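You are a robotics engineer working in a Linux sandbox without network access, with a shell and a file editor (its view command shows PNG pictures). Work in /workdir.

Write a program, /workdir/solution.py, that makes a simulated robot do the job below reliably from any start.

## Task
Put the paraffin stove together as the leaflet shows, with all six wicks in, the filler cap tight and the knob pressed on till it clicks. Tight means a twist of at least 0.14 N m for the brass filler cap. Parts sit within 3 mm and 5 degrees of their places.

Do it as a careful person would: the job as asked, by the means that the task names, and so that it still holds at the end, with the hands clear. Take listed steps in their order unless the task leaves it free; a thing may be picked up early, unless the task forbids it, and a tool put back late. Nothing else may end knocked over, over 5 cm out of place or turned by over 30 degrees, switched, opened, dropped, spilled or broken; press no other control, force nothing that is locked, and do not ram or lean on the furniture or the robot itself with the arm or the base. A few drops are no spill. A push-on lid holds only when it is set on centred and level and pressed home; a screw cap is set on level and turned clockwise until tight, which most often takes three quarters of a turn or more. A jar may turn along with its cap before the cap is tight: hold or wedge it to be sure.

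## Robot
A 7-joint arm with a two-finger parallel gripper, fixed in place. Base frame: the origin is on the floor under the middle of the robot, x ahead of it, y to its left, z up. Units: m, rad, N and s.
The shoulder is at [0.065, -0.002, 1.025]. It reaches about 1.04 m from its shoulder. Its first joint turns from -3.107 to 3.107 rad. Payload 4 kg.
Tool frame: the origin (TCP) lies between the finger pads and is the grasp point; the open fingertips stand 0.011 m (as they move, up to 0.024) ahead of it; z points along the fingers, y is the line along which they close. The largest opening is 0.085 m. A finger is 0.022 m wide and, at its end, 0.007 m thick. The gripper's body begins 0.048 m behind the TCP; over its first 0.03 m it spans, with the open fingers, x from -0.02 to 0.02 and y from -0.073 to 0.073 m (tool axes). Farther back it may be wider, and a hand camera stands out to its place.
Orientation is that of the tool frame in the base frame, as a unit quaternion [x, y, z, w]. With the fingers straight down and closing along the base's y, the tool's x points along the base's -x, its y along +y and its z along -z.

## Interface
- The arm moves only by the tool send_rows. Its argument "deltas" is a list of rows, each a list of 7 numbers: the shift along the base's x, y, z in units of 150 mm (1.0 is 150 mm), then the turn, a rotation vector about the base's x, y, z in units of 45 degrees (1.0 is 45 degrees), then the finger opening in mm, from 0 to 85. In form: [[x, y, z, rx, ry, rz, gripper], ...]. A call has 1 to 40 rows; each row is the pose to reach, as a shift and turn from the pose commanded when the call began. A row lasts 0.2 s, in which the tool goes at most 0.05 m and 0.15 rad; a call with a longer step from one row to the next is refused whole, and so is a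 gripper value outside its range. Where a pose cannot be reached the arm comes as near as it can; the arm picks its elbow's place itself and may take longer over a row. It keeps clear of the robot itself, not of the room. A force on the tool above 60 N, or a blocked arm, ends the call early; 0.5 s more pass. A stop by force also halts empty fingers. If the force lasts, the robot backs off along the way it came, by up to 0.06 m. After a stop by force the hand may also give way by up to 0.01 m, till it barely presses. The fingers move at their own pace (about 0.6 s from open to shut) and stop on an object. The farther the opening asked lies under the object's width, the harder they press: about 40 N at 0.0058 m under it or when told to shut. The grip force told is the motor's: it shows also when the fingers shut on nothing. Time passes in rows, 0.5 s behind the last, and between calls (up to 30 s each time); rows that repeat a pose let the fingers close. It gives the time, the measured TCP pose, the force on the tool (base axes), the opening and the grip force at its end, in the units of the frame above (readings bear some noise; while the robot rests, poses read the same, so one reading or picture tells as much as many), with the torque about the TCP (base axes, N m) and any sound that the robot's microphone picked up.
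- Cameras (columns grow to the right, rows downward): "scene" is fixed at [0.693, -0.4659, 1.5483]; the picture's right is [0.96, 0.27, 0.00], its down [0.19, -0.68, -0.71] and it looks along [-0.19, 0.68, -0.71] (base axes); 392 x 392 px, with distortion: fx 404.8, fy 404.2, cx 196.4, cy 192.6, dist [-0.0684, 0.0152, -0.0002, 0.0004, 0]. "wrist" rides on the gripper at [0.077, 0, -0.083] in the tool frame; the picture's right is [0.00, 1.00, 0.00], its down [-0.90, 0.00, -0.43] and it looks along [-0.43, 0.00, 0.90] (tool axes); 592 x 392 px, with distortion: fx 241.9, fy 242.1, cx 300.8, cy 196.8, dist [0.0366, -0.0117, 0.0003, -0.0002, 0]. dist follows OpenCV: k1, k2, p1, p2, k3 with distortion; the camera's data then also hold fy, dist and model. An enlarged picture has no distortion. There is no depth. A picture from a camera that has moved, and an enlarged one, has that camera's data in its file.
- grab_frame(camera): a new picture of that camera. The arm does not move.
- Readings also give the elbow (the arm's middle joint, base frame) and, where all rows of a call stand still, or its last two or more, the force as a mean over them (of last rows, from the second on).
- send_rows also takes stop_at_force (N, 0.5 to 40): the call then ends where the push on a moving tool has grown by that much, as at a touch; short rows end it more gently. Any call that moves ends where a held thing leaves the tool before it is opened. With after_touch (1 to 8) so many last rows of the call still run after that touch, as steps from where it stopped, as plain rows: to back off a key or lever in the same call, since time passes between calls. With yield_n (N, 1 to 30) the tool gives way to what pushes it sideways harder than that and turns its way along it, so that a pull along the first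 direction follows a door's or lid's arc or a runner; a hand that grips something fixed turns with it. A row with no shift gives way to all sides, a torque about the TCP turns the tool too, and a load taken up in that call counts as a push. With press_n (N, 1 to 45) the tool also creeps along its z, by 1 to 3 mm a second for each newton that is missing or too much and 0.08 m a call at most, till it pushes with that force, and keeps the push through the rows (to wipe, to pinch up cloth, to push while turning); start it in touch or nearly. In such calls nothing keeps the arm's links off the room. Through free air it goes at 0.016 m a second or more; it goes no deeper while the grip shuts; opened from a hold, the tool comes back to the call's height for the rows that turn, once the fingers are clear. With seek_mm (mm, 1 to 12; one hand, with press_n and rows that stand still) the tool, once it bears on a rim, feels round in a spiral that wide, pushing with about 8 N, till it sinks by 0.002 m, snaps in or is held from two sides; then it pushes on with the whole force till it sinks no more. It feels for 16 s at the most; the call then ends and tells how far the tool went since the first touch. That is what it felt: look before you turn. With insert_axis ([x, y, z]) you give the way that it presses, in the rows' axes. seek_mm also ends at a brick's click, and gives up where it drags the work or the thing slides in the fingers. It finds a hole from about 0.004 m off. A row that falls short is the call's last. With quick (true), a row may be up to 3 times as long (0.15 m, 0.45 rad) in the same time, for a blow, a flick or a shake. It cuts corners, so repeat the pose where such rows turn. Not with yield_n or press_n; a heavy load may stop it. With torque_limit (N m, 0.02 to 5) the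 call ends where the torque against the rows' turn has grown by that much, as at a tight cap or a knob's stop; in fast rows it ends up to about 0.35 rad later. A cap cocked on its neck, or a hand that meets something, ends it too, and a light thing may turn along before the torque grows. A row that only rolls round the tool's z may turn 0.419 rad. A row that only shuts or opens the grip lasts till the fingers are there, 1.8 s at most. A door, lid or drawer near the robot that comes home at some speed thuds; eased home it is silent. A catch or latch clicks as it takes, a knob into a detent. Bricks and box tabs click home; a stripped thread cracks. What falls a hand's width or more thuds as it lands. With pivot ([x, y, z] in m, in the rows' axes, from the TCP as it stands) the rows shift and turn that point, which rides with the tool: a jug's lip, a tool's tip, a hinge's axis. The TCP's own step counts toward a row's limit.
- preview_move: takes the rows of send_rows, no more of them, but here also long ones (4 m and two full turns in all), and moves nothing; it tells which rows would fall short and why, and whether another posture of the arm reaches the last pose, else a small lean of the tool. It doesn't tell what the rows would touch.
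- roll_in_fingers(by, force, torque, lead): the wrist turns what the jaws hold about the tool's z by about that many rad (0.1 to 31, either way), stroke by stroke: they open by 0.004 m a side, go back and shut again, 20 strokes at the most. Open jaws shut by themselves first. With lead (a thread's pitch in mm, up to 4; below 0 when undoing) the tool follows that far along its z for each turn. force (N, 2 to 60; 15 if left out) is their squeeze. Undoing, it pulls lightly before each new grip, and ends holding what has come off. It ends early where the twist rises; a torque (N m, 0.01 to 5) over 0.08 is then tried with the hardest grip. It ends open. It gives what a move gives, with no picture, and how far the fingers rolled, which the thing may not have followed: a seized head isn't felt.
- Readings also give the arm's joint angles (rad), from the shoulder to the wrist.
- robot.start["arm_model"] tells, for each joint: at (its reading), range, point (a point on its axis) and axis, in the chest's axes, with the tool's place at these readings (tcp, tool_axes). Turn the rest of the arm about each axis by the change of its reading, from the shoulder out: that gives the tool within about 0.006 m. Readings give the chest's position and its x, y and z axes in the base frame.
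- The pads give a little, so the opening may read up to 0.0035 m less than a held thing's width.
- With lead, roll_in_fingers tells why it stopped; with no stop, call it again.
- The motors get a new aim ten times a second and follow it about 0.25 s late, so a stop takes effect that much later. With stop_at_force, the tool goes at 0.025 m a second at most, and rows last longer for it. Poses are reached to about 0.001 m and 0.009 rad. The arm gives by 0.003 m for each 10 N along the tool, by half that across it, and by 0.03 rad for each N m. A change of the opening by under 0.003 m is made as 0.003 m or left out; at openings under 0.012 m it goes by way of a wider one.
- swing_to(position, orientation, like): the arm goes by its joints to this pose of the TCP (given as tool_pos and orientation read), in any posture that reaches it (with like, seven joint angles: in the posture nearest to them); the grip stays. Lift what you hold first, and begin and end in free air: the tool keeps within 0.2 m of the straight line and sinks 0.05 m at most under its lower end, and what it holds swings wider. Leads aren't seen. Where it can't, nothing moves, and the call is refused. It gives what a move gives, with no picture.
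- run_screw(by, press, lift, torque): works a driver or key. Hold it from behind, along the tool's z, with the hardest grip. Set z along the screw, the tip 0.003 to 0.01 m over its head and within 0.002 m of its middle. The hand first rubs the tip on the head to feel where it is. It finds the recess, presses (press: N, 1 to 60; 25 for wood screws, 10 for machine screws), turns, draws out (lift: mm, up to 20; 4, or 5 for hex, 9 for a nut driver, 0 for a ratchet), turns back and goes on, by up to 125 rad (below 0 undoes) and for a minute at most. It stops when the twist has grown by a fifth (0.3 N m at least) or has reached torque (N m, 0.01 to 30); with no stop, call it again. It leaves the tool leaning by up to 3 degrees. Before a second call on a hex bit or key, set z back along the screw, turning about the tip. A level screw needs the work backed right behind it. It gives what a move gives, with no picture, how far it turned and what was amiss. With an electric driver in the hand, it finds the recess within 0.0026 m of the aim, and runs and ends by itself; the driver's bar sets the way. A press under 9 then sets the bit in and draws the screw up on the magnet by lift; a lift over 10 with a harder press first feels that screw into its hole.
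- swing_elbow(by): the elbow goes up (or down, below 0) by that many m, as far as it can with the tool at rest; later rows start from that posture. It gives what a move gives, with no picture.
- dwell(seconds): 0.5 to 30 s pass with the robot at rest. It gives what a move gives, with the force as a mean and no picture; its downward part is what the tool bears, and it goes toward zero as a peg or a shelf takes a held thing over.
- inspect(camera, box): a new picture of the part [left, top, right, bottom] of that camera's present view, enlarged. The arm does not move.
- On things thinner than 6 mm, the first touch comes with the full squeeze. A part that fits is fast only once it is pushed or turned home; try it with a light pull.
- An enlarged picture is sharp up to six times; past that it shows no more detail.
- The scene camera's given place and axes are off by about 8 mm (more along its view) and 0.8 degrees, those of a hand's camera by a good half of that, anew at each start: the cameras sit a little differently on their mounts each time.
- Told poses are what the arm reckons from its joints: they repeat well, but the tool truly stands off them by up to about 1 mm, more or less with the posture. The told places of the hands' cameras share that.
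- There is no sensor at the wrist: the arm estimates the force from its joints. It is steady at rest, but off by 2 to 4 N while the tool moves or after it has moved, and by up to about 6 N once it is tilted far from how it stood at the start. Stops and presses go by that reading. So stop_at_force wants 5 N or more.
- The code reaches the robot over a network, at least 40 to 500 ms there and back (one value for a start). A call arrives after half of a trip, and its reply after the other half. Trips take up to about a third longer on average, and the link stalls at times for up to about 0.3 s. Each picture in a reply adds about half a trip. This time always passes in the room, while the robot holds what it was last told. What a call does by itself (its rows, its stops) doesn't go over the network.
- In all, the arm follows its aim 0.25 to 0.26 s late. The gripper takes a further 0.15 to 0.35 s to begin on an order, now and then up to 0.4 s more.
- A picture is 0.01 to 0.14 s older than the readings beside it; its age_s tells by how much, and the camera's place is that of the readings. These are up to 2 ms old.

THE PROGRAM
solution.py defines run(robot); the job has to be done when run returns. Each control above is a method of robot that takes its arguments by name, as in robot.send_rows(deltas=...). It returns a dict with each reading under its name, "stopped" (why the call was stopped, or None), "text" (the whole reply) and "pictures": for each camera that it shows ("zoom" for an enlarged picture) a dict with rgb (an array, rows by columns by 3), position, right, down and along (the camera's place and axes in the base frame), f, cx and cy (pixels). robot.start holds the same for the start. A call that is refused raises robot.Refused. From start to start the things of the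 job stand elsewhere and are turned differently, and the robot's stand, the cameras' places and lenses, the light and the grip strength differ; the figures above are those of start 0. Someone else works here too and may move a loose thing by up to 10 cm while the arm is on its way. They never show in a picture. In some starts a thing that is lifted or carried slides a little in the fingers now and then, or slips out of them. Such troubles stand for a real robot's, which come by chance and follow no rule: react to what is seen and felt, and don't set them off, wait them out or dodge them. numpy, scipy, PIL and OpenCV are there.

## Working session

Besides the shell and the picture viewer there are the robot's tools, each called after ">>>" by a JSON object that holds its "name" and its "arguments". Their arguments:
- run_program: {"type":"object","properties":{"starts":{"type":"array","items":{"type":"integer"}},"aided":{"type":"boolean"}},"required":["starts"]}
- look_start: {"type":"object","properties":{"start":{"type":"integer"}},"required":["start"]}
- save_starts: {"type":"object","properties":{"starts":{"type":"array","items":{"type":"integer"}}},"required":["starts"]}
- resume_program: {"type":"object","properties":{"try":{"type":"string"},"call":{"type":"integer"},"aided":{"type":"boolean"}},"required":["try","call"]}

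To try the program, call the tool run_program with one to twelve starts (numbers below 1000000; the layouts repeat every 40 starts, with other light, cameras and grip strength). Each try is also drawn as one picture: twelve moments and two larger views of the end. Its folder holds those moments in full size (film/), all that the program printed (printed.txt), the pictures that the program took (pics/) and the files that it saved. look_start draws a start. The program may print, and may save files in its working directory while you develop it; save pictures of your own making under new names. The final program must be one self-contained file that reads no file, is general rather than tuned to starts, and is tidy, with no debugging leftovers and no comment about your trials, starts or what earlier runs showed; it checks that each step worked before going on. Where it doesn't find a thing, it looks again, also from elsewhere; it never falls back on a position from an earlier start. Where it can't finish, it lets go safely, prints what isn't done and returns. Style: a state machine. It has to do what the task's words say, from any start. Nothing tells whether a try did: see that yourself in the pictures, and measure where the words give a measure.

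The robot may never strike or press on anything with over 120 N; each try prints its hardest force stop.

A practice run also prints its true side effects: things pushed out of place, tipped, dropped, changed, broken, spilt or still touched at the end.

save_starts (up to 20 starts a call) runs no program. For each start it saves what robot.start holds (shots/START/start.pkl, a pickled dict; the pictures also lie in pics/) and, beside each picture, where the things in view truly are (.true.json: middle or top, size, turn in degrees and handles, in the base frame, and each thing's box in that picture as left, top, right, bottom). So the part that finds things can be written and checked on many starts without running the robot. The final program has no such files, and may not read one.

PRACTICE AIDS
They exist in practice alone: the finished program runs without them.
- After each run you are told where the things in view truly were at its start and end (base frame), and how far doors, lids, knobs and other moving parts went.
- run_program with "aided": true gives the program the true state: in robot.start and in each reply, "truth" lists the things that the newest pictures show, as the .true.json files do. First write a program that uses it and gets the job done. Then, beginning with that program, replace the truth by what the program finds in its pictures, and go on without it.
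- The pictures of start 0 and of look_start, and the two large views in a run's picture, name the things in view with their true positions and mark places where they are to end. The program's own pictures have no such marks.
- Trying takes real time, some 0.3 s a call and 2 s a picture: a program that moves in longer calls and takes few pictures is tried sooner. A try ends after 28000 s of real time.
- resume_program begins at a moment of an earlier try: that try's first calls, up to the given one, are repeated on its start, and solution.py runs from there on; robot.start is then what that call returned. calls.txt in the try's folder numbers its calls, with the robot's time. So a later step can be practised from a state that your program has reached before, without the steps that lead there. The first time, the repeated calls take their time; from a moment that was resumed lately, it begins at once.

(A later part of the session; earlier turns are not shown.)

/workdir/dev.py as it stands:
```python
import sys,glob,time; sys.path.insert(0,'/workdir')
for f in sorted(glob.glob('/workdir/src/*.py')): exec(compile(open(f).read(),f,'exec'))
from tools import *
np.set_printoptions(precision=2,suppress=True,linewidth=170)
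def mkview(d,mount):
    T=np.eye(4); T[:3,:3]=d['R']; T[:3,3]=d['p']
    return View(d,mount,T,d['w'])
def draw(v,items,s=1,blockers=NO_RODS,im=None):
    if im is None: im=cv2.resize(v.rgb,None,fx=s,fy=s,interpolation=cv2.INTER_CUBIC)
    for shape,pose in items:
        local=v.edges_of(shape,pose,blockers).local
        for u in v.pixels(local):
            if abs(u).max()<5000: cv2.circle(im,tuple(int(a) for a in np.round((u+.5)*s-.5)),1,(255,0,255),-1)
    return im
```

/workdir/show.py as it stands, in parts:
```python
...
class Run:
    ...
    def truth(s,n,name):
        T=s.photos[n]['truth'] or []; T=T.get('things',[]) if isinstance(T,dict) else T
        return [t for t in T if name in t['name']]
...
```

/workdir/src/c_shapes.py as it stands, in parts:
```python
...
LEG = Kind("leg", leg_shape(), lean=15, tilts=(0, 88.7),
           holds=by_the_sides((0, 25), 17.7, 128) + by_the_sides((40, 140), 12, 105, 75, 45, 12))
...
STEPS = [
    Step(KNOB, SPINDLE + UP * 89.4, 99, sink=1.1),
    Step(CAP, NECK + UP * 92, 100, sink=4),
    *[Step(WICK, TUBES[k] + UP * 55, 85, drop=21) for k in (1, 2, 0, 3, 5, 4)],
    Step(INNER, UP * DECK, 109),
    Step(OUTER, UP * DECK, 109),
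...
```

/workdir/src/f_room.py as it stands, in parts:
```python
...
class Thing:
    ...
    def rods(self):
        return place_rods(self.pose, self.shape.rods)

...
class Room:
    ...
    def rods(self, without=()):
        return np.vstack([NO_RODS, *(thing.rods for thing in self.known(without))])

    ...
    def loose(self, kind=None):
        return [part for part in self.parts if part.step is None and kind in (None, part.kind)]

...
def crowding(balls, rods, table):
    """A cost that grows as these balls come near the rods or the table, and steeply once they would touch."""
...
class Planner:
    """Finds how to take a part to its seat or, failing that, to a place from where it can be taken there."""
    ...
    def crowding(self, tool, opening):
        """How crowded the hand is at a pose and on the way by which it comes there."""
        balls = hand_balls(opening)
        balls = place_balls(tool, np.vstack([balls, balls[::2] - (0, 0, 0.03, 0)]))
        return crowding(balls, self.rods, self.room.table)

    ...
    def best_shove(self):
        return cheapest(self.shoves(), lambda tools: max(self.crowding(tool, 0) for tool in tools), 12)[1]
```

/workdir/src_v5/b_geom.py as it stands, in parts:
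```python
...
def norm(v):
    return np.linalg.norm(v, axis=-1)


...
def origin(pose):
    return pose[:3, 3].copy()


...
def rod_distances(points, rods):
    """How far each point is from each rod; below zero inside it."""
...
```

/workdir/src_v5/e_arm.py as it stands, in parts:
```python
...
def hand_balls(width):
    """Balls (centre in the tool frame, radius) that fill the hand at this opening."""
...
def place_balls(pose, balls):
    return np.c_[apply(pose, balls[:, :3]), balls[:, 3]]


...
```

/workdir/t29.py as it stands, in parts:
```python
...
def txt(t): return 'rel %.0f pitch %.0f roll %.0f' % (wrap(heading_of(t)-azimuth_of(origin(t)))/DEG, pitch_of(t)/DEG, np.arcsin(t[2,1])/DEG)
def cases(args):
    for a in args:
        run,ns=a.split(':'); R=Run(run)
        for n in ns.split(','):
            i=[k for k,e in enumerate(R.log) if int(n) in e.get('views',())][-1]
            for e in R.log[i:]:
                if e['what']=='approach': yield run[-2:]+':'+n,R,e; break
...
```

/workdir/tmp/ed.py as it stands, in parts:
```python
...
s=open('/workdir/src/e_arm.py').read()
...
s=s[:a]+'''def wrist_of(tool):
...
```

```bash
cd /workdir && python show.py 026_start19 26- 27- 28- 45- 46- 19- && cp tmp/show.png tmp/a.png; P=runs/026_start17/printed.txt; sed -n '/choose_part filler/,/SKIPPING/p' $P | grep -v "measure_stove\|^>> [ltc]" | cut -c1-190 | head -48
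```

```text
>> approach filler cap t=763 cpu=233 call=282
      grip cost 0.22 (10, 0, 0, 0) rel 4 pitch 10 roll 0 crowd 0.0 open 14 (714.8 -43.4 0.0) tilt 0.0 dir 0 yaw 0.0
      measure_loose v [103] score 0.77 (714.6 -44.3 -0.0) tilt 0.0 dir 0 yaw 0.0 | T-e [ 0.9  0.3 -0.8] tilt 0 yaw -51.0
      measure_loose v [104] score 0.77 (714.7 -44.5 -0.0) tilt 0.0 dir 0 yaw 0.0 | T-e [ 0.8  0.5 -0.8] tilt 0 yaw -51.0
      setting cost 0.01 seat rel -2 pitch 10 roll -0 (489.1 262.4 92.0) tilt 0.0 dir 15 yaw 29.9
   DROPPED on purpose at [603.4  71.7 851.9]
carry: dropped on purpose
>> recover filler cap t=782 cpu=234 call=292
>> search filler cap t=788 cpu=234 call=295
      locate v [106, 107, 108] candidates 1 cpu 240
      confirm v [109, 110, 111] LOCATE filler cap score 0.73 size 139 (661.5 167.6 15.8) tilt 90.0 dir 165 yaw 74.7 | T-e [ 0.8 -0.8 -0.6] tilt 86 yaw -105.0
>> approach filler cap t=842 cpu=242 call=316
      grip cost 13.15 (-105, 0, 0, 0) rel -31 pitch -15 roll 0 crowd 0.2 open 14 (661.5 167.6 15.8) tilt 90.0 dir 165 yaw 74.7
      measure_loose v [112] score 0.50 (661.3 167.8 15.8) tilt 90.0 dir 165 yaw 75.0 | T-e [ 0.9 -0.9 -0.6] tilt 86 yaw -105.0
      measure_loose v [113] score 0.45 (661.6 167.5 15.8) tilt 90.0 dir 165 yaw 75.3 | T-e [ 0.7 -0.6 -0.6] tilt 86 yaw -105.0
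      setting cost 9.73 ASIDE rel -75 pitch -15 roll -0 (206.7 511.5 15.8) tilt 90.0 dir 180 yaw 67.8
      measure_held v [114] 0.42/18 0.42/18 0.45/23  change [ 0.6 -0.2 -0.2] 1.0deg w 31.9 | T-e [ 1.1  0.7 -0.3] tilt 86 yaw -105.0
>> set_down filler cap t=875 cpu=246 call=327
   !! stopped in row 11: TOUCH | None | F [0.2 0.5 0.3] w 31.9 tcp [201.2 511.4 771.7] q [ 1.1  0.9 -0.2  1.4 -0.2  0.9 -1.1] []
>> approach filler cap t=884 cpu=246 call=331
      grip cost 2.91 (45, 0, 0, 0) rel 103 pitch -44 roll 0 crowd 0.0 open 14 (207.3 511.5 15.6) tilt 89.0 dir 180 yaw -0.2
      measure_loose v [115] score 0.55 (210.0 512.8 15.6) tilt 89.0 dir -179 yaw 0.7 | T-e [-2.5 -0.7  0.4] tilt 86 yaw -91.0
      measure_loose v [116] score 0.67 (207.9 513.2 15.6) tilt 89.0 dir -176 yaw 3.7 | T-e [-0.4 -0.6  0.3] tilt 86 yaw -91.0
      setting cost 2.00 seat rel 74 pitch 45 roll 0 (487.9 262.2 92.0) tilt 0.0 dir 88 yaw -75.4
      measure_held v [117] 0.77/22 0.72/20 0.72/25  change [-0.4  0.9  0. ] 0.1deg w 31.9 | T-e [ 0.1 -0.4  0.5] tilt 151 yaw -145.0
      measure_held v [118] 0.80/24 0.72/20 0.81/25  change [0.  1.2 0. ] 0.2deg w 31.9 | T-e [ 0.2 -0.8  0.4] tilt 176 yaw -165.0
      measure_held v [121] 0.31/7 0.43/11 0.64/20 SLID change [-0.8  0.5  0.8] 6.9deg w 31.9 | T-e [ 0.5 -0.5 -0.5] tilt 176 yaw -165.0
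      measure_held v [124] 0.76/24 0.80/26 0.70/26  change [ 0.1 -0.1  0. ] 0.6deg w 31.9 | T-e [ 0.8 -0.3 -0.8] tilt 174 yaw -165.0
   !! stopped in row 3: TOUCH | None | F [1.8 2.6 0.5] w 31.9 tcp [489.6 249.1 861.7] q [-0.2  0.8 -0.3  1.8 -0.8  0.9  2.4] []
   !! stopped in row 3: TOUCH | None | F [ 1.1  1.7 -0.3] w 31.9 tcp [489.5 249.1 861.6] q [-0.2  0.8 -0.4  1.8 -0.8  0.9  2.4] []
      measure_held v [127] 0.78/25 0.80/26 0.77/27  change [-0.  -0.1 -0. ] 0.4deg w 31.9 | T-e [ 0.7 -0.2 -0.2] tilt 174 yaw -165.0
   !! stopped in row 3: TOUCH | None | F [ 1.3  2.  -1.1] w 31.9 tcp [489.7 249.1 861.7] q [-0.2  0.8 -0.4  1.8 -0.8  0.9  2.4] []
   !! stopped in row 3: TOUCH | None | F [ 0.1  1.9 -0.6] w 31.9 tcp [489.7 249.1 861.6] q [-0.2  0.8 -0.4  1.8 -0.8  0.9  2.4] []
      measure_held v [130] 0.76/24 0.81/26 0.73/25  change [ 0.1 -0.2  0. ] 0.6deg w 31.9 | T-e [ 0.1 -0.6 -0.3] tilt 174 yaw -165.0
   !! stopped in row 3: TOUCH | None | F [2.2 1.7 0. ] w 31.9 tcp [490.1 249.5 861.4] q [-0.2  0.8 -0.4  1.8 -0.8  0.9  2.4] []
   !! stopped in row 3: TOUCH | None | F [ 1.1  2.2 -0.1] w 31.9 tcp [490.  249.4 861.6] q [-0.2  0.8 -0.4  1.8 -0.8  0.9  2.4] []
      setting cost 12.48 ASIDE rel 109 pitch -42 roll -2 (206.7 511.5 15.8) tilt 90.0 dir 180 yaw 81.2
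      measure_held v [133] 0.74/23 0.79/25 0.70/21  change [-0.  -0.1  0. ] 0.6deg w 31.9 | T-e [ 0.3 -0.7 -1.1] tilt 174 yaw -165.0
>> set_down filler cap t=953 cpu=254 call=373
>> approach filler cap t=960 cpu=254 call=376
      grip cost 3.07 (45, 0, 0, 0) rel 103 pitch -45 roll 0 crowd 0.1 open 14 (206.7 511.4 15.7) tilt 90.1 dir -180 yaw 139.7
      measure_loose v [134] score 0.61 (208.5 510.4 15.7) tilt 90.1 dir -180 yaw 139.8 | T-e [-2.   0.6  0.4] tilt 86 yaw -84.0
      measure_loose v [135] score 0.70 (208.6 510.5 15.7) tilt 90.1 dir 180 yaw 139.4 | T-e [-2.1  0.4  0.4] tilt 86 yaw -84.0
      setting cost 1.94 seat rel 74 pitch 45 roll -0 (487.8 262.1 92.0) tilt 0.0 dir 105 yaw -75.3
      measure_held v [136] 0.78/23 0.76/22 0.80/25  change [-0.5  0.9  0. ] 0.1deg w 31.9 | T-e [ 0.2 -0.4  1.2] tilt 149 yaw -143.0
      measure_held v [137] 0.73/21 0.71/20 0.78/28  change [0.1 1.1 0. ] 0.3deg w 31.9 | T-e [-0.2 -0.8  1.2] tilt 176 yaw -165.0
      measure_held v [140] 0.75/22 0.70/20 0.74/26  change [0. 1. 0.] 0.2deg w 31.9 | T-e [-0.1 -0.7  1.4] tilt 177 yaw -165.0
   !! stopped in row 4: TOUCH | None | F [ 1.   1.3 -1.5] w 31.9 tcp [490.9 250.4 861.1] q [-0.1  0.8 -0.3  1.7 -0.7  0.9  2.2] []
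```

View /workdir/tmp/show.png

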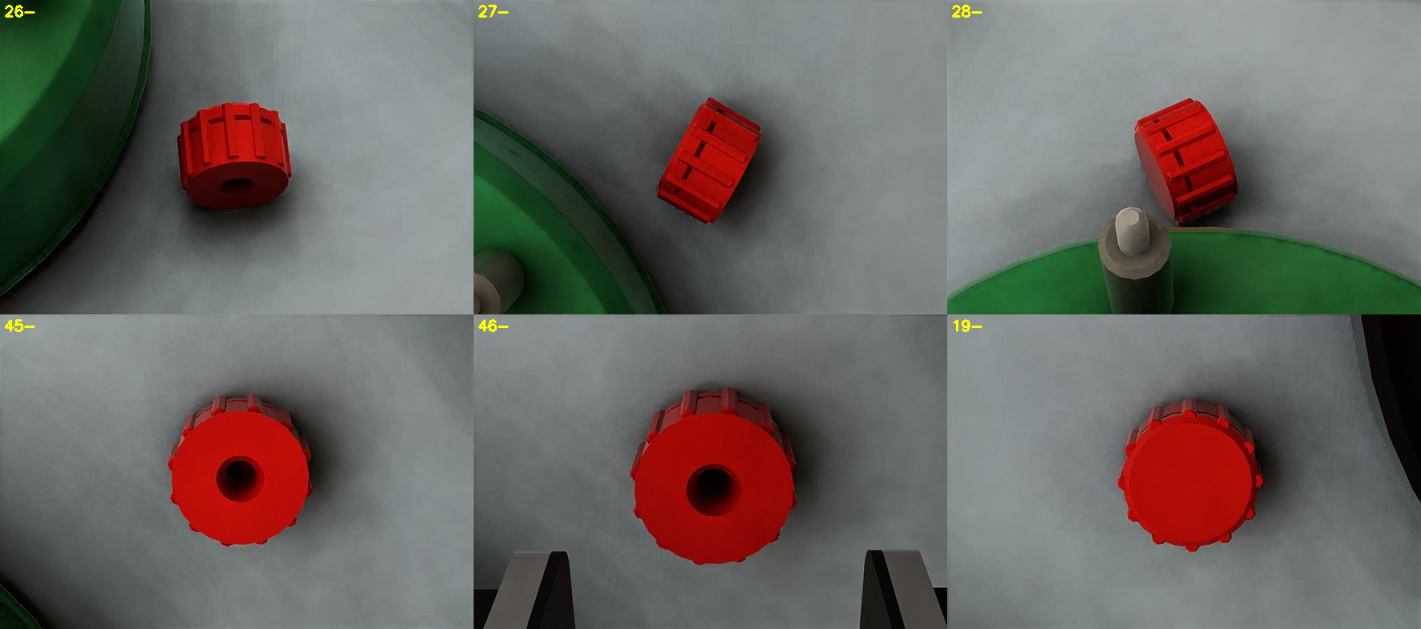

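```bash
cd /workdir && P=runs/026_start16/printed.txt; sed -n '/choose_part leg/,$p' $P | grep -v "measure_stove\|locate v\|score 0.[012]. size\|score 0.00" | cut -c1-200 | head -90
```

```text
>> choose_part leg t=1735 cpu=386 call=856
>> approach leg t=1735 cpu=386 call=856
      grip cost 0.24 (15, 0, 0, 0) rel 17 pitch 15 roll 0 crowd 0.0 open 14 (317.1 395.6 5.0) tilt 0.0 dir 0 yaw 134.3
      measure_loose v [319] score 0.11 (325.1 387.7 5.0) tilt 0.0 dir 0 yaw 134.3 | T-e [-38.4  36.6  -0.7] tilt 0 yaw -46.0
approach: the leg is not where it was
>> recover leg t=1739 cpu=387 call=858
>> search leg t=1745 cpu=387 call=861
      confirm v [367, 368, 369] LOCATE leg score 0.34 size 210 (472.3 289.2 72.8) tilt 15.3 dir 97 yaw -0.2 | T-e [-182.4  115.6  -65.9] tilt 0 yaw -46.0
      confirm v [373, 374, 375] LOCATE leg score 0.41 size 298 (634.9 474.6 6.0) tilt 88.7 dir 137 yaw 48.2 | T-e [-294.1 -100.5   69.9] tilt 0 yaw -46.0
      confirm v [376, 377, 378] LOCATE leg score 0.39 size 293 (633.1 473.5 6.0) tilt 88.7 dir 136 yaw 44.7 | T-e [-293.  -100.2   70.5] tilt 0 yaw -46.0
      confirm v [379, 380, 381] LOCATE leg score 0.43 size 264 (491.4 622.2 13.6) tilt 92.0 dir -48 yaw 39.6 | T-e [-253.  -143.1   67.2] tilt 0 yaw -46.0
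      confirm v [385, 386, 387] LOCATE leg score 0.39 size 290 (588.7 526.2 6.0) tilt 88.7 dir 134 yaw 45.5 | T-e [-250.2 -154.6   69.9] tilt 0 yaw -46.0
      confirm v [388, 389, 390] LOCATE leg score 0.36 size 288 (628.9 481.0 6.0) tilt 88.7 dir -47 yaw 43.7 | T-e [-391.5   -2.8   70.5] tilt 0 yaw -46.0
      confirm v [391, 392, 393] LOCATE leg score 0.36 size 300 (782.1 327.1 6.0) tilt 88.7 dir 137 yaw 45.7 | T-e [-441.2   47.    70.5] tilt 0 yaw -46.0
      confirm v [409, 410, 411] LOCATE leg score 0.45 size 263 (255.3 756.8 28.0) tilt 87.0 dir -23 yaw 75.1 | T-e [ -64.9 -274.    46.4] tilt 0 yaw -46.0
      confirm v [412, 413, 414] LOCATE leg score 0.49 size 211 (263.9 754.0 24.9) tilt 94.7 dir -20 yaw 57.7 | T-e [ -74.8 -275.3   59.4] tilt 0 yaw -46.0
      confirm v [415, 416, 417] LOCATE leg score 0.36 size 302 (389.5 700.0 35.7) tilt 88.7 dir 158 yaw 70.8 | T-e [ -63.1 -272.9   40.1] tilt 0 yaw -46.0
      confirm v [433, 434, 435] LOCATE leg score 0.30 size 300 (877.9 233.4 6.0) tilt 88.7 dir 135 yaw 44.4 | T-e [-538.4  139.2   70.5] tilt 0 yaw -46.0
      confirm v [451, 452, 453] LOCATE leg score 0.30 size 306 (869.2 17.7 6.0) tilt 88.7 dir -136 yaw -45.5 | T-e [-528.8  456.8   70.4] tilt 0 yaw -46.0
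>> approach leg t=2936 cpu=723 call=1264
      grip cost 13.72 (90, 3, 0, 0) rel -93 pitch -5 roll -15 crowd 0.0 open 14 (263.9 754.0 24.9) tilt 94.7 dir -20 yaw 57.7
      measure_loose v [466] score 0.42 (262.9 753.9 24.9) tilt 94.7 dir -20 yaw 57.7 | T-e [ -73.8 -275.1   59.4] tilt 0 yaw -46.0
      measure_loose v [467] score 0.51 (263.8 754.3 24.9) tilt 94.7 dir -20 yaw 57.8 | T-e [ -74.7 -275.6   59.4] tilt 0 yaw -46.0
>> take_hold leg t=2946 cpu=725 call=1268
take_hold: the fingers did not close on the leg
>> recover leg t=2950 cpu=725 call=1271
>> search leg t=2957 cpu=725 call=1274
      confirm v [472, 473, 474] LOCATE leg score 0.48 size 230 (265.3 758.4 20.1) tilt 87.8 dir -22 yaw 74.0 | T-e [ -75.4 -276.9   55.4] tilt 0 yaw -46.0
      confirm v [475, 476, 477] LOCATE leg score 0.34 size 299 (389.4 704.7 36.9) tilt 88.7 dir 160 yaw 72.9 | T-e [ -62.6 -276.3   38.9] tilt 0 yaw -46.0
      confirm v [496, 497, 498] LOCATE leg score 0.43 size 294 (483.5 626.4 6.0) tilt 88.7 dir -47 yaw 41.7 | T-e [-246.1 -148.2   69.9] tilt 0 yaw -46.0
      confirm v [499, 500, 501] LOCATE leg score 0.39 size 293 (539.5 570.6 6.0) tilt 88.7 dir -47 yaw 44.3 | T-e [-302.4  -92.6   70.5] tilt 0 yaw -46.0
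      confirm v [502, 503, 504] LOCATE leg score 0.42 size 294 (491.8 619.7 6.0) tilt 88.7 dir -48 yaw 41.4 | T-e [-254.2 -141.3   69.9] tilt 0 yaw -46.0
      confirm v [511, 512, 513] LOCATE leg score 0.32 size 264 (219.3 550.0 28.4) tilt 94.8 dir -137 yaw -51.6 | T-e [ 92.3 -46.1  55.8] tilt 0 yaw -46.0
      confirm v [532, 533, 534] LOCATE leg score 0.35 size 292 (720.1 377.4 6.0) tilt 88.7 dir 134 yaw 43.3 | T-e [-381.6   -5.8   70.4] tilt 0 yaw -46.0
      confirm v [535, 536, 537] LOCATE leg score 0.38 size 297 (633.9 474.8 6.0) tilt 88.7 dir 137 yaw 48.1 | T-e [-293.1 -100.8   69.9] tilt 0 yaw -46.0
      confirm v [538, 539, 540] LOCATE leg score 0.41 size 298 (489.1 620.8 6.0) tilt 88.7 dir -47 yaw 41.0 | T-e [-251.7 -142.6   69.8] tilt 0 yaw -46.0
      confirm v [544, 545, 546] LOCATE leg score 0.36 size 249 (554.2 395.6 107.5) tilt 41.1 dir -140 yaw -8.8 | T-e [-229.7   59.3  -84.8] tilt 0 yaw -46.0
      confirm v [556, 557, 558] LOCATE leg score 0.36 size 295 (667.2 438.9 6.0) tilt 88.7 dir -46 yaw 45.5 | T-e [-430.9   38.3   70.5] tilt 0 yaw -46.0
      confirm v [559, 560, 561] LOCATE leg score 0.40 size 301 (630.1 479.4 6.0) tilt 88.7 dir -47 yaw 44.0 | T-e [-392.8   -1.2   70.5] tilt 0 yaw -46.0
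      confirm v [562, 563, 564] LOCATE leg score 0.30 size 300 (877.7 233.8 6.0) tilt 88.7 dir 136 yaw 44.4 | T-e [-537.9  139.1   70.5] tilt 0 yaw -46.0
      confirm v [568, 569, 570] LOCATE leg score 0.30 size 296 (756.1 41.6 21.8) tilt 88.7 dir 138 yaw 47.3 | T-e [-413.9  333.8   54.7] tilt 0 yaw -46.0
      confirm v [574, 575, 576] LOCATE leg score 0.32 size 269 (796.4 55.8 13.1) tilt 86.9 dir 157 yaw 61.8 | T-e [-441.8  339.7   61.2] tilt 0 yaw -46.0
      confirm v [595, 596, 597] LOCATE leg score 0.34 size 271 (805.1 -108.8 6.0) tilt 88.7 dir -46 yaw 47.8 | T-e [-569.2  585.6   70.6] tilt 0 yaw -46.0
>> approach leg t=4030 cpu=1018 call=1645
>> make_room leg t=4030 cpu=1019 call=1645
>> approach leg t=4030 cpu=1019 call=1645
      grip cost 5.32 (20, 0, np.float64(0.0), 0) rel -1 pitch 20 roll 0 crowd 0.0 open 14 (332.1 728.3 0.0) tilt 0.0 dir 0 yaw 68.8
      measure_loose v [601] score 0.79 (334.6 731.2 0.0) tilt 0.0 dir 0 yaw 68.5 | T-e [-0.6 -1.2 -0.7] tilt 0 yaw -21.0
      measure_loose v [602] score 0.79 (334.7 731.4 0.1) tilt 0.0 dir 0 yaw 68.4 | T-e [-0.7 -1.4 -0.8] tilt 0 yaw -21.0
>> take_hold leg t=4042 cpu=1020 call=1650
>> carry leg t=4047 cpu=1020 call=1653
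      setting cost 5.21 ASIDE rel 30 pitch 20 roll 0 (372.0 552.9 0.0) tilt 0.0 dir -90 yaw 90.0
   DROPPED on purpose at [351.6 566.2 916.1]
carry: dropped on purpose
>> recover leg t=4054 cpu=1022 call=1656
>> search leg t=4060 cpu=1022 call=1659
      confirm v [607, 608, 609] LOCATE pan support score 0.85 size 549 (330.8 637.8 0.1) tilt 0.0 dir 179 yaw 78.8 | T-e [-0.8 -0.8 -0.7] tilt 0 yaw -11.0
>> approach leg t=4107 cpu=1035 call=1677
      grip cost 5.34 (20, 0, np.float64(0.0), 0) rel 12 pitch 20 roll 0 crowd 0.0 open 14 (330.8 637.8 0.1) tilt 0.0 dir 179 yaw 78.8
      measure_loose v [610] score 0.76 (330.8 637.8 0.1) tilt 0.0 dir 179 yaw 78.7 | T-e [-0.8 -0.8 -0.7] tilt 0 yaw -11.0
      measure_loose v [611] score 0.78 (330.4 638.0 0.1) tilt 0.0 dir 178 yaw 78.3 | T-e [-0.4 -1.  -0.7] tilt 0 yaw -11.0
>> take_hold leg t=4120 cpu=1038 call=1682
>> carry leg t=4125 cpu=1038 call=1685
      setting cost 5.13 ASIDE rel 30 pitch 20 roll -0 (372.0 552.9 0.0) tilt 0.0 dir -90 yaw 90.0
      measure_held v [612] 0.75/98 0.76/99 0.74/99  change [-0.4 -0.4  0. ] 0.2deg w 6.0 | T-e [-0.   0.2 -0.2] tilt 0 yaw -2.0
>> set_down leg t=4132 cpu=1040 call=1689
   !! stopped in row 11: TOUCH | None | F [-1.8  2.6  1.3] w 6.0 tcp [372.  523.8 775.9] q [ 0.7  0.9 -0.3  1.6  0.1  0.4  0.6] []
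>> search leg t=4146 cpu=1040 call=1693
      confirm v [653, 654, 655] LOCATE leg score 0.43 size 293 (483.3 626.8 6.0) tilt 88.7 dir -47 yaw 43.7 | T-e [-245.8 -148.5   70.5] tilt 0 yaw -46.0
      confirm v [656, 657, 658] LOCATE leg score 0.36 size 291 (363.9 619.3 36.7) tilt 88.7 dir -90 yaw -0.2 | T-e [-105.3  -91.8   39.4] tilt 0 yaw -46.0
      confirm v [680, 681, 682] LOCATE leg score 0.41 size 213 (373.9 479.7 18.6) tilt 89.2 dir 90 yaw 0.4 | T-e [-115.   -99.1   58.3] tilt 0 yaw -46.0
      confirm v [689, 690, 691] LOCATE leg score 0.40 size 296 (653.1 455.4 6.0) tilt 88.7 dir 135 yaw 45.9 | T-e [-313.9  -83.2   69.9] tilt 0 yaw -46.0
      confirm v [692, 693, 694] LOCATE leg score 0.34 size 285 (630.7 478.9 6.0) tilt 88.7 dir -47 yaw 43.9 | T-e [-393.4   -0.8   70.4] tilt 0 yaw -46.0
      confirm v [695, 696, 697] LOCATE leg score 0.38 size 296 (647.9 462.0 6.0) tilt 88.7 dir -47 yaw 44.1 | T-e [-410.6   16.2   70.5] tilt 0 yaw -46.0
      confirm v [713, 714, 715] LOCATE leg score 0.36 size 297 (663.8 445.7 6.0) tilt 88.7 dir -47 yaw 43.9 | T-e [-426.5   32.4   70.5] tilt 0 yaw -46.0
      confirm v [716, 717, 718] LOCATE leg score 0.33 size 300 (879.9 231.3 6.0) tilt 88.7 dir 135 yaw 44.4 | T-e [-540.3  141.4   70.5] tilt 0 yaw -46.0
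      confirm v [728, 729, 730] LOCATE leg score 0.30 size 299 (786.9 46.9 21.9) tilt 88.7 dir 152 yaw 60.2 | T-e [-434.9  342.8   54.6] tilt 0 yaw -46.0
      confirm v [749, 750, 751] LOCATE leg score 0.30 size 303 (866.7 15.0 6.0) tilt 88.7 dir -137 yaw -45.4 | T-e [-526.   459.1   70.5] tilt 0 yaw -46.0
      confirm v [755, 756, 757] LOCATE leg score 0.30 size 276 (794.4 -104.2 6.0) tilt 88.7 dir -43 yaw 48.5 | T-e [-561.1  578.4   70.5] tilt 0 yaw -46.0
>> approach leg t=5311 cpu=1349 call=2097
>> make_room leg t=5311 cpu=1350 call=2097
>> shove leg t=5311 cpu=1350 call=2097
shove: the leg lies where the hand cannot get at it
SKIPPING leg
>> give_up leg t=5311 cpu=1353 call=2097
Not done: leg, leg, leg
>> choose_part leg t=5319 cpu=1353 call=2098
>> approach leg t=5319 cpu=1353 call=2098
      grip cost 0.48 (15, 0, 0, 0) rel 12 pitch 15 roll 0 crowd 0.0 open 14 (287.8 425.6 5.0) tilt 0.0 dir 0 yaw 134.3
      measure_loose v [758] score 0.78 (287.4 424.8 5.0) tilt 0.0 dir 0 yaw 134.3 | T-e [-0.7 -0.5 -0.7] tilt 0 yaw -46.0
```

```bash
cd /workdir && cat > t43.py <<'EOF'
"""when things change place: run name-regex"""
from t13 import *
R=Run(sys.argv[1]); seen=[]
for n,p in enumerate(R.photos):
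    for t in R.truth(n,sys.argv[2]):
        c=np.array(t['centre'])
        k=[s for s in seen if norm(s[0]-c)<.006]
        if k: k[0][3]=n
        else: seen.append([c,t['tilt'],n,n])
for c,t,a,b in seen: print((c*1e3-(0,0,740)).round(),'tilt',t,'views',a,b)
EOF
python t43.py 026_start16 leg | head -8;  sed -n '/choose_part outer/,/choose_part leg/p' runs/026_start16/printed.txt | grep -v "measure_stove\|locate v\|measure_held" | cut -c1-200
```

```text
[258. 455.  78.] tilt 0 views 0 791
[288. 425.  78.] tilt 0 views 0 759
[317. 395.  78.] tilt 0 views 0 208
[   3.  219. -688.] tilt 90 views 209 808
[350. 447. 270.] tilt 3 views 760 760
[408. 388. 128.] tilt 0 views 761 769
[407. 388. 272.] tilt 0 views 770 770
[417. 375. 273.] tilt 0 views 771 773
>> choose_part outer sleeve t=1448 cpu=326 call=724
>> approach outer sleeve t=1448 cpu=326 call=724
      grip cost 1.54 (10, 1, 0, 0) rel -6 pitch 10 roll 0 crowd 0.0 open 14 (272.1 582.7 -0.1) tilt 0.4 dir 63 yaw 60.1
      measure_loose v [272] score 0.70 (272.5 583.9 -0.1) tilt 0.4 dir 63 yaw 60.1 | T-e [-0.4  0.3 -0.1] tilt 0 yaw 10.0
      measure_loose v [273] score 0.71 (272.6 584.0 -0.2) tilt 0.4 dir 63 yaw 60.1 | T-e [-0.5  0.2  0. ] tilt 0 yaw 10.0
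>> take_hold outer sleeve t=1457 cpu=329 call=729
>> carry outer sleeve t=1462 cpu=329 call=732
      setting cost 1.48 seat rel 6 pitch 10 roll 0 (494.6 347.5 85.0) tilt 0.0 dir 46 yaw 41.0
   !!  | thud | F [0.7 1.1 1.9] w 18.0 tcp [363.7 463.6 980.3] q [ 0.8  0.5 -0.3  1.4  0.2  1.1 -0.2] []
   DROPPED on purpose at [363.6 463.7 980. ]
carry: dropped on purpose
>> recover outer sleeve t=1469 cpu=330 call=735
>> search outer sleeve t=1474 cpu=330 call=738
      confirm v [278, 279, 280] LOCATE outer sleeve score 0.75 size 439 (320.8 485.7 -0.1) tilt 0.0 dir -89 yaw 0.0 | T-e [-0.3 -0.7 -0. ] tilt 0 yaw 32.0
>> approach outer sleeve t=1520 cpu=340 call=756
      grip cost 1.76 (0, 1, 0, 0) rel 17 pitch 0 roll 0 crowd 0.0 open 14 (320.8 485.7 -0.1) tilt 0.0 dir -89 yaw 0.0
      measure_loose v [281] score 0.70 (320.9 485.7 -0.2) tilt 0.0 dir -89 yaw 0.0 | T-e [-0.5 -0.7  0. ] tilt 0 yaw 32.0
      measure_loose v [282] score 0.63 (320.6 485.6 -0.2) tilt 0.0 dir -89 yaw 0.0 | T-e [-0.2 -0.6  0.1] tilt 0 yaw 32.0
>> take_hold outer sleeve t=1530 cpu=343 call=761
>> carry outer sleeve t=1536 cpu=343 call=764
      setting cost 1.33 seat rel -9 pitch -0 roll 0 (494.9 347.4 85.0) tilt 0.0 dir 119 yaw -49.0
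>> line_up outer sleeve t=1545 cpu=344 call=767
>> lower outer sleeve t=1550 cpu=347 call=774
>> let_go outer sleeve t=1554 cpu=347 call=775
      measure_seated v [290] 0.68/69 0.69/71 score 0.68 off [ 0.5 -0.1 -0.1] tilt 0.2 yaw 0.0 | T-e [ 0.2 -0.8 -0.1] tilt 0 yaw -18.0
>> choose_part chimney t=1558 cpu=347 call=778
>> approach chimney t=1558 cpu=347 call=778
      grip cost 0.47 (5, 0, 0, 0) rel -3 pitch 5 roll 0 crowd 0.0 open 14 (418.0 552.1 0.0) tilt 0.0 dir 0 yaw 0.0
      measure_loose v [291] score 0.07 (425.8 559.3 0.0) tilt 0.0 dir 0 yaw 0.0 | T-e [20.2  2.7 -0.7] tilt 0 yaw -44.0
approach: the chimney is not where it was
>> recover chimney t=1562 cpu=348 call=780
>> search chimney t=1568 cpu=348 call=783
      confirm v [296, 297, 298] LOCATE chimney score 0.78 size 523 (446.3 562.5 -0.2) tilt 0.0 dir -139 yaw -0.0 | T-e [-0.3 -0.5 -0.5] tilt 0 yaw -44.0
>> approach chimney t=1617 cpu=360 call=801
      grip cost 0.62 (5, 0, 0, 0) rel 30 pitch 5 roll 0 crowd 0.0 open 14 (446.3 562.5 -0.2) tilt 0.0 dir -139 yaw -0.0
      measure_loose v [299] score 0.73 (446.1 562.4 -0.1) tilt 0.0 dir -139 yaw -0.0 | T-e [-0.1 -0.4 -0.6] tilt 0 yaw -44.0
      measure_loose v [300] score 0.73 (446.0 562.2 0.0) tilt 0.0 dir -139 yaw -0.0 | T-e [ 0.  -0.2 -0.7] tilt 0 yaw -44.0
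>> take_hold chimney t=1627 cpu=362 call=806
>> carry chimney t=1632 cpu=362 call=809
      setting cost 0.40 seat rel -4 pitch 5 roll -0 (495.0 347.5 85.0) tilt 0.0 dir -102 yaw -49.0
   !!  | thud | F [0.1 0.3 0.1] w 18.0 tcp [ 388.4  560.4 1060.1] q [ 0.9  0.9 -0.3  0.5  0.2  1.7  0.5] []
   DROPPED on purpose at [ 388.4  560.5 1060.1]
carry: dropped on purpose
>> recover chimney t=1639 cpu=363 call=811
>> search chimney t=1644 cpu=363 call=814
      confirm v [305, 306, 307] LOCATE chimney score 0.73 size 523 (310.8 566.3 -0.1) tilt 0.0 dir 10 yaw 0.0 | T-e [-0.8 -0.3 -0.5] tilt 0 yaw -46.0
>> approach chimney t=1692 cpu=375 call=832
      grip cost 0.47 (5, 0, 0, 0) rel 3 pitch 5 roll 0 crowd 0.0 open 14 (310.8 566.3 -0.1) tilt 0.0 dir 10 yaw 0.0
      measure_loose v [308] score 0.70 (310.5 566.1 -0.1) tilt 0.0 dir 10 yaw 0.0 | T-e [-0.5 -0.1 -0.6] tilt 0 yaw -46.0
      measure_loose v [309] score 0.73 (310.4 566.1 -0.1) tilt 0.0 dir 10 yaw 0.0 | T-e [-0.4 -0.1 -0.6] tilt 0 yaw -46.0
>> take_hold chimney t=1701 cpu=376 call=837
>> carry chimney t=1706 cpu=376 call=840
      setting cost 0.45 seat rel -4 pitch 5 roll -0 (494.8 347.6 85.0) tilt 0.0 dir -113 yaw -34.0
>> line_up chimney t=1717 cpu=378 call=844
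>> lower chimney t=1723 cpu=386 call=852
>> let_go chimney t=1732 cpu=386 call=853
      measure_seated v [318] 0.67/70 0.68/70 score 0.67 off [ 0.3 -0.4  0. ] tilt 0.1 yaw -0.0 | T-e [ 0.3 -0.5 -0.7] tilt 0 yaw -81.0
>> choose_part leg t=1735 cpu=386 call=856
```

```bash
cd /workdir && sed -n '/choose_part wick t=.* call=513/,/call=611/p' runs/026_start16/printed.txt | grep -v "measure_stove\|locate v\|measure_held" | cut -c1-220 | head -30; python show.py 026_start16 203- 204- 208- 209- 210- 211-
```

```text
>> choose_part wick t=1011 cpu=242 call=513
>> approach wick t=1011 cpu=242 call=513
      grip cost 0.59 (5, 0, 0, 0) rel -1 pitch 5 roll 0 crowd 0.0 open 14 (200.6 515.8 5.0) tilt 0.0 dir 0 yaw 134.3
      measure_loose v [199] score 0.78 (199.8 515.3 5.0) tilt 0.0 dir 0 yaw 134.3 | T-e [-1.  -0.1 -0.2] tilt 0 yaw -46.0
      measure_loose v [200] score 0.80 (199.8 515.4 5.0) tilt 0.0 dir 0 yaw 134.3 | T-e [-1.  -0.2 -0.2] tilt 0 yaw -46.0
>> take_hold wick t=1019 cpu=243 call=518
>> carry wick t=1024 cpu=243 call=521
      setting cost 0.39 seat rel 7 pitch 5 roll -0 (482.1 311.5 62.0) tilt 0.0 dir 14 yaw 103.4
   DROPPED on purpose at [469.  320.7 931.4]
carry: dropped on purpose
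>> recover wick t=1034 cpu=244 call=526
>> search wick t=1040 cpu=244 call=529
      confirm v [206, 207, 208] LOCATE wick score 0.56 size 141 (381.2 315.6 4.9) tilt 90.0 dir 101 yaw 10.7 | T-e [-0.9 -0.1  0. ] tilt 90 yaw -169.0
>> approach wick t=1100 cpu=271 call=547
>> make_room wick t=1100 cpu=271 call=547
>> shove wick t=1100 cpu=271 call=547
      SHOVE rel 54 pitch -2 roll 15 [375.3 299.3 767.5] [-5.2 39.7  0. ]
   !! stopped in row 3: TOUCH | None | F [-0.7  3.2  3.7] w 0.0 tcp [375.1 301.5 769. ] q [0.9 0.7 0.  2.1 0.7 0.3 0.1] []
   !! stopped in row 5: TOUCH | None | F [-0.6  0.4  3.8] w 0.0 tcp [373.8 310.1 769. ] q [1.  0.7 0.  2.1 0.7 0.3 0.1] []
   !! stopped in row 4: TOUCH | None | F [-1.1  0.2  2.2] w 0.0 tcp [373.6 316.7 769. ] q [1.  0.7 0.  2.  0.7 0.3 0.1] []
   !! stopped in row 6: TOUCH | None | F [-0.3  2.5  1.3] w 0.0 tcp [369.9 329.5 766.5] q [ 1.   0.7 -0.   2.   0.6  0.4  0.2] []
>> search wick t=1120 cpu=272 call=555
   !!  | thud, thud | F [-0.9  0.7  1.6] w 0.0 tcp [ 415.2  280.8 1011.4] q [ 0.6  0.1 -0.1  1.9  0.   0.7  0. ] []
      confirm v [213, 214, 215] LOCATE wick score 0.57 size 139 (375.7 344.3 4.9) tilt 90.0 dir 97 yaw 7.1 | T-e [-0.1 -0.1  0. ] tilt 90 yaw -173.0
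>> approach wick t=1164 cpu=280 call=573
      grip cost 13.29 (-55, 1, 0, 2) rel -135 pitch 35 roll -0 crowd 2.0 open 14 (375.7 344.3 4.9) tilt 90.0 dir 97 yaw 7.1
      measure_loose v [216] score 0.55 (375.8 344.6 4.9) tilt 90.0 dir 97 yaw 7.4 | T-e [-0.1 -0.3 -0. ] tilt 90 yaw -173.0
      measure_loose v [217] score 0.51 (375.7 344.2 4.9) tilt 90.0 dir 97 yaw 7.1 | T-e [-0.1  0.  -0. ] tilt 90 yaw -173.0
>> take_hold wick t=1175 cpu=282 call=578
   !! stopped in row 9: TOUCH | None | F [-0.6  2.7  2.2] w 24.0 tcp [369.4 398.  771.5] q [ 1.2  1.1  0.2  1.   0.2  1.5 -2.6] []
```

View /workdir/tmp/show.png

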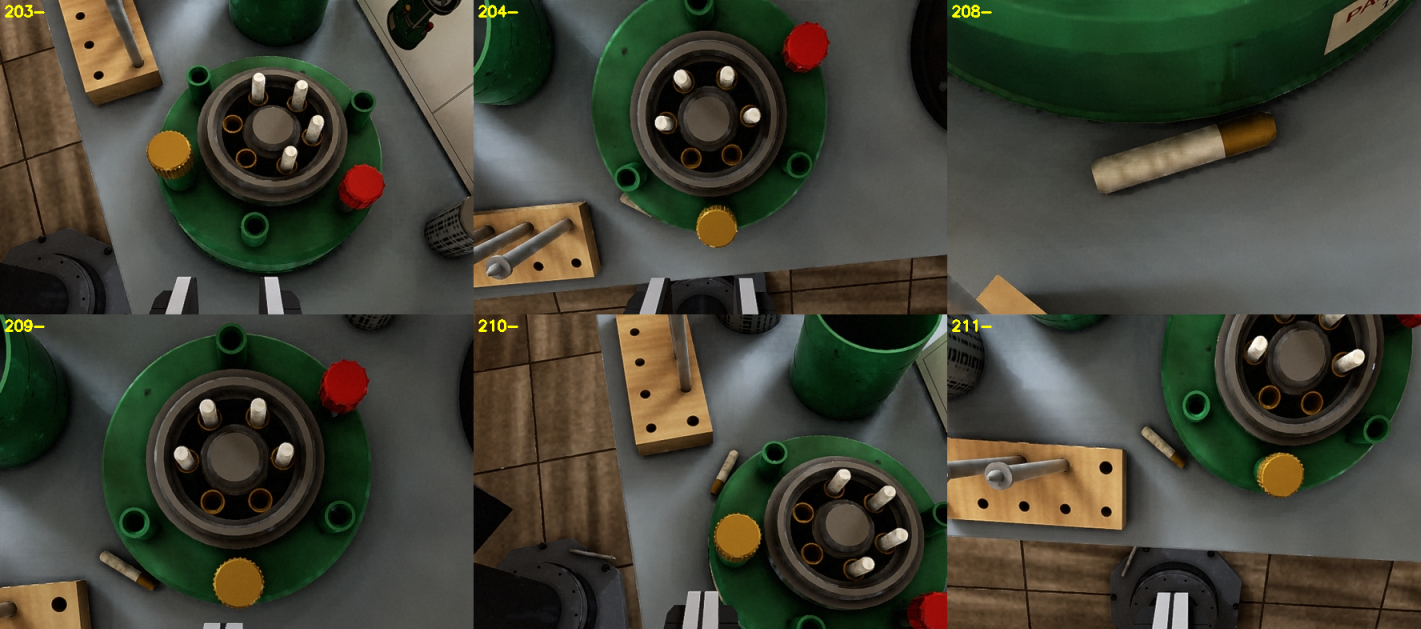

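```bash
cd /workdir && cat > t44.py <<'EOF'
from t29 import *
for name,R,e in cases(sys.argv[1:]):
    room,part=R.room(e['snap']); step=STEPS[e['snap']['done']]; P=Planner(room,part,step,[],0)
    tools=P.best_shove()
    for t in tools:
        B=place_balls(t,hand_balls(0)); D=rod_distances(B[:,:3],P.rods)-B[:,3:]; i,j=np.unravel_index(D.argmin(),D.shape)
        print(txt(t),origin(t)*1e3,'crowd %.1f'%P.crowding(t,0),'gap %.1f'%(D.min()*1e3),hand_balls(0)[i]*1e3,P.rods[j]*1e3)
        leg=[p for p in room.loose(LEG)]; D=rod_distances(B[:,:3],np.vstack([p.rods for p in leg])).min(1)-B[:,3]; print('   leg gap',D.min()*1e3,hand_balls(0)[D.argmin()]*1e3)
EOF
python t44.py 026_start16:207
```

```text
rel 54 pitch -2 roll 15 [375.26 299.3  767.45] crowd 2.5 gap 1.7 [ 84.   0. -94.  19.] [ 317.08  395.6   745.19    0.      0.   1000.    132.      0.      6.  ]
   leg gap 1.6635161668354346 [ 84.   0. -94.  19.]
rel 50 pitch -2 roll 15 [370.04 338.95 767.45] crowd 3.1 gap 0.7 [  0.    20.   -25.78  10.  ] [ 491.77  342.74  740.15    0.      0.   1000.     48.      0.    104.  ]
   leg gap 3.6018950694944127 [  57.    0. -105.    9.]
```

```bash
cd /workdir && sed -n '/choose_part leg.*call=1534/,$p' runs/026_start17/printed.txt | grep -v "measure_stove\|locate v\|score 0.[0123]. size\|score 0.00" | cut -c1-200 | head -70; python t43.py 026_start17 leg | head -20
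```

```text
>> choose_part leg t=3988 cpu=941 call=1534
>> approach leg t=3988 cpu=941 call=1534
      grip cost 0.49 (15, 0, 0, 0) rel 22 pitch 15 roll 0 crowd 0.0 open 14 (354.6 384.8 5.0) tilt 0.0 dir 0 yaw 135.2
      measure_loose v [536] score 0.76 (352.6 384.6 5.0) tilt 0.0 dir 0 yaw 135.2 | T-e [-0.9  0.8 -0.9] tilt 0 yaw -45.0
      measure_loose v [537] score 0.76 (352.3 384.4 5.0) tilt 0.0 dir 0 yaw 135.2 | T-e [-0.6  0.9 -0.9] tilt 0 yaw -45.0
>> take_hold leg t=3999 cpu=942 call=1539
>> carry leg t=4005 cpu=942 call=1542
      setting cost 0.34 seat rel -40 pitch 15 roll 0 (469.0 342.5 55.0) tilt 0.0 dir 4 yaw 60.0
   DROPPED on purpose at [350.7 380.  978.5]
carry: dropped on purpose
>> recover leg t=4010 cpu=942 call=1544
>> search leg t=4016 cpu=942 call=1547
      confirm v [542, 543, 544] LOCATE leg score 0.44 size 266 (225.3 416.8 0.2) tilt 87.2 dir -46 yaw 46.5 | T-e [46.1 50.5 74.1] tilt 0 yaw -45.0
      confirm v [545, 546, 547] LOCATE leg score 0.46 size 258 (328.4 310.5 6.8) tilt 89.4 dir 135 yaw 45.4 | T-e [45.6 51.5 69.7] tilt 0 yaw -45.0
      confirm v [554, 555, 556] LOCATE leg score 0.46 size 256 (318.7 320.8 5.6) tilt 91.7 dir 135 yaw 43.2 | T-e [55.3 41.4 73.9] tilt 0 yaw -45.0
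      confirm v [566, 567, 568] LOCATE leg score 0.43 size 258 (320.7 318.5 8.9) tilt 92.4 dir 135 yaw 42.5 | T-e [53.4 43.7 71.5] tilt 0 yaw -45.0
      confirm v [590, 591, 592] LOCATE leg score 0.47 size 291 (537.8 550.3 5.9) tilt 88.7 dir -47 yaw 44.3 | T-e [  17.2 -117.4  120.4] tilt 0 yaw 120.0
      confirm v [593, 594, 595] LOCATE leg score 0.45 size 264 (495.3 596.7 1.7) tilt 88.4 dir -47 yaw 44.1 | T-e [  59.9 -163.7  124.2] tilt 0 yaw 120.0
      confirm v [596, 597, 598] LOCATE leg score 0.48 size 262 (539.3 549.3 5.1) tilt 90.6 dir -47 yaw 42.6 | T-e [  15.4 -116.7  123.7] tilt 0 yaw 120.0
      confirm v [602, 603, 604] LOCATE leg score 0.40 size 235 (267.1 592.2 32.1) tilt 94.0 dir 128 yaw 34.9 | T-e [ 100.2 -235.9   50.5] tilt 0 yaw -45.0
      confirm v [626, 627, 628] LOCATE leg score 0.43 size 251 (268.8 593.5 28.3) tilt 91.0 dir 129 yaw 38.2 | T-e [  99.7 -236.5   50.3] tilt 0 yaw -45.0
>> approach leg t=5236 cpu=1250 call=1937
>> make_room leg t=5236 cpu=1250 call=1937
>> shove leg t=5236 cpu=1250 call=1937
      SHOVE rel 92 pitch -12 roll 9 [512.5 550.1 768.9] [ 15.9 -12.2   0. ]
>> search leg t=5261 cpu=1253 call=1944
      confirm v [687, 688, 689] LOCATE leg score 0.44 size 294 (602.8 494.7 6.0) tilt 88.7 dir 133 yaw 44.4 | T-e [  52.9 -168.8  119.8] tilt 0 yaw 120.0
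      confirm v [693, 694, 695] LOCATE leg score 0.50 size 291 (541.7 545.8 6.0) tilt 88.7 dir -47 yaw 44.3 | T-e [  13.5 -112.8  120.3] tilt 0 yaw 120.0
>> approach leg t=5367 cpu=1279 call=1980
>> make_room leg t=5367 cpu=1279 call=1980
>> shove leg t=5367 cpu=1279 call=1980
      SHOVE rel -87 pitch 12 roll -9 [514.4 546.2 768.9] [ 15.9 -12.2   0. ]
>> search leg t=5384 cpu=1283 call=1985
      confirm v [700, 701, 702] LOCATE leg score 0.49 size 294 (537.7 550.2 5.9) tilt 88.7 dir -47 yaw 44.4 | T-e [  17.4 -117.3  120.4] tilt 0 yaw 120.0
      confirm v [703, 704, 705] LOCATE leg score 0.50 size 263 (498.1 592.5 5.2) tilt 90.6 dir -47 yaw 44.0 | T-e [  56.6 -159.9  122.8] tilt 0 yaw 120.0
      confirm v [706, 707, 708] LOCATE leg score 0.40 size 299 (675.8 404.0 6.0) tilt 88.7 dir 133 yaw 44.2 | T-e [-20.2 -78.3 119.7] tilt 0 yaw 120.0
      confirm v [724, 725, 726] LOCATE leg score 0.40 size 292 (646.2 453.9 6.0) tilt 88.7 dir -49 yaw 42.2 | T-e [-89.4 -19.4 120.2] tilt 0 yaw 120.0
      confirm v [730, 731, 732] LOCATE leg score 0.40 size 294 (794.3 298.2 6.0) tilt 88.7 dir 136 yaw 44.2 | T-e [-136.6   29.5  120.3] tilt 0 yaw 120.0
      confirm v [736, 737, 738] LOCATE leg score 0.47 size 292 (536.2 551.8 6.0) tilt 88.7 dir -47 yaw 42.0 | T-e [  19.  -118.8  119.8] tilt 0 yaw 120.0
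      confirm v [760, 761, 762] LOCATE leg score 0.43 size 267 (231.2 408.8 9.6) tilt 90.9 dir -45 yaw 43.6 | T-e [61.3 26.6 69.5] tilt 7 yaw -60.0
      confirm v [763, 764, 765] LOCATE leg score 0.46 size 267 (211.2 430.0 4.2) tilt 89.0 dir -46 yaw 43.2 | T-e [59.8 36.9 71.9] tilt 0 yaw -45.0
      confirm v [784, 785, 786] LOCATE leg score 0.43 size 252 (269.6 592.4 28.0) tilt 90.2 dir 129 yaw 38.8 | T-e [  98.9 -235.3   49.7] tilt 0 yaw -45.0
>> approach leg t=6614 cpu=1591 call=2389
>> make_room leg t=6614 cpu=1591 call=2389
>> shove leg t=6614 cpu=1591 call=2389
      SHOVE rel 59 pitch 8 roll 20 [522.8 579.5 768.4] [  7.7 -18.5   0. ]
>> search leg t=6639 cpu=1593 call=2396
      confirm v [845, 846, 847] LOCATE leg score 0.50 size 264 (655.7 440.4 3.3) tilt 89.3 dir 131 yaw 40.5 | T-e [  -2.1 -116.4  123.7] tilt 0 yaw 120.0
>> approach leg t=6695 cpu=1611 call=2414
>> make_room leg t=6695 cpu=1611 call=2414
>> shove leg t=6695 cpu=1611 call=2414
shove: the leg lies where the hand cannot get at it
SKIPPING leg
>> give_up leg t=6695 cpu=1614 call=2414
Not done: leg, leg
>> choose_part leg t=6704 cpu=1614 call=2415
>> approach leg t=6704 cpu=1614 call=2415
      grip cost 0.49 (15, 0, 0, 0) rel 2 pitch 15 roll 0 crowd 0.0 open 14 (325.0 414.3 5.0) tilt 0.0 dir 0 yaw 135.2
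      measure_loose v [848] score 0.76 (322.8 413.9 5.0) tilt 0.0 dir 0 yaw 135.2 | T-e [-1.1  0.4 -0.9] tilt 0 yaw -45.0
      measure_loose v [849] score 0.77 (322.6 414.2 5.0) tilt 0.0 dir 0 yaw 135.2 | T-e [-0.9  0.1 -0.9] tilt 0 yaw -45.0
>> take_hold leg t=6712 cpu=1615 call=2420
>> carry leg t=6718 cpu=1615 call=2423
      setting cost 0.49 seat rel 79 pitch 15 roll 0 (568.7 241.5 55.0) tilt 0.0 dir -87 yaw 179.8
      measure_held v [850] 0.71/44 0.71/44 0.72/46  change [-0.1 -0.3  0. ] 0.1deg w 17.1 | T-e [-0.2  0.3 -0.2] tilt 3 yaw -19.0
   !!  | thud | F [ 0.7  0.8 -0.7] w 30.8 tcp [ 542.1  225.1 1103.6] q [ 0.   0.6 -0.6  1.   0.   1.6  1.3] []
   DROPPED on purpose at [ 541.6  225.  1103.4]
carry: dropped on purpose
>> recover leg t=6729 cpu=1617 call=2428
>> search leg t=6736 cpu=1617 call=2431
      confirm v [855, 856, 857] LOCATE leg score 0.66 size 220 (502.7 204.8 4.9) tilt 88.7 dir 5 yaw -81.0 | T-e [-0.8  0.   0.6] tilt 89 yaw -79.0
[324. 415.  78.] tilt 0 views 0 849
[354. 385.  78.] tilt 0 views 0 537
[384. 356.  78.] tilt 0 views 0 208
[375. 355.  79.] tilt 6 views 209 514
[375. 355. 271.] tilt 5 views 515 515
[454. 495.   8.] tilt 89 views 516 524
[453. 497. 204.] tilt 89 views 525 525
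[427. 519.   7.] tilt 89 views 526 870
[569. 425. 271.] tilt 22 views 528 528
[606. 379. 272.] tilt 0 views 529 531
[606. 380. 164.] tilt 0 views 532 534
[605. 379. 128.] tilt 0 views 535 878
[344. 383.  78.] tilt 7 views 538 849
[405. 224. 294.] tilt 3 views 850 850
[350. 378.  78.] tilt 7 views 850 878
[575. 212.   8.] tilt 89 views 851 857
[591. 214.   7.] tilt 89 views 858 866
[590. 217. 231.] tilt 89 views 867 868
[511. 306. 291.] tilt 28 views 871 871
[569. 241. 295.] tilt 1 views 872 874
```

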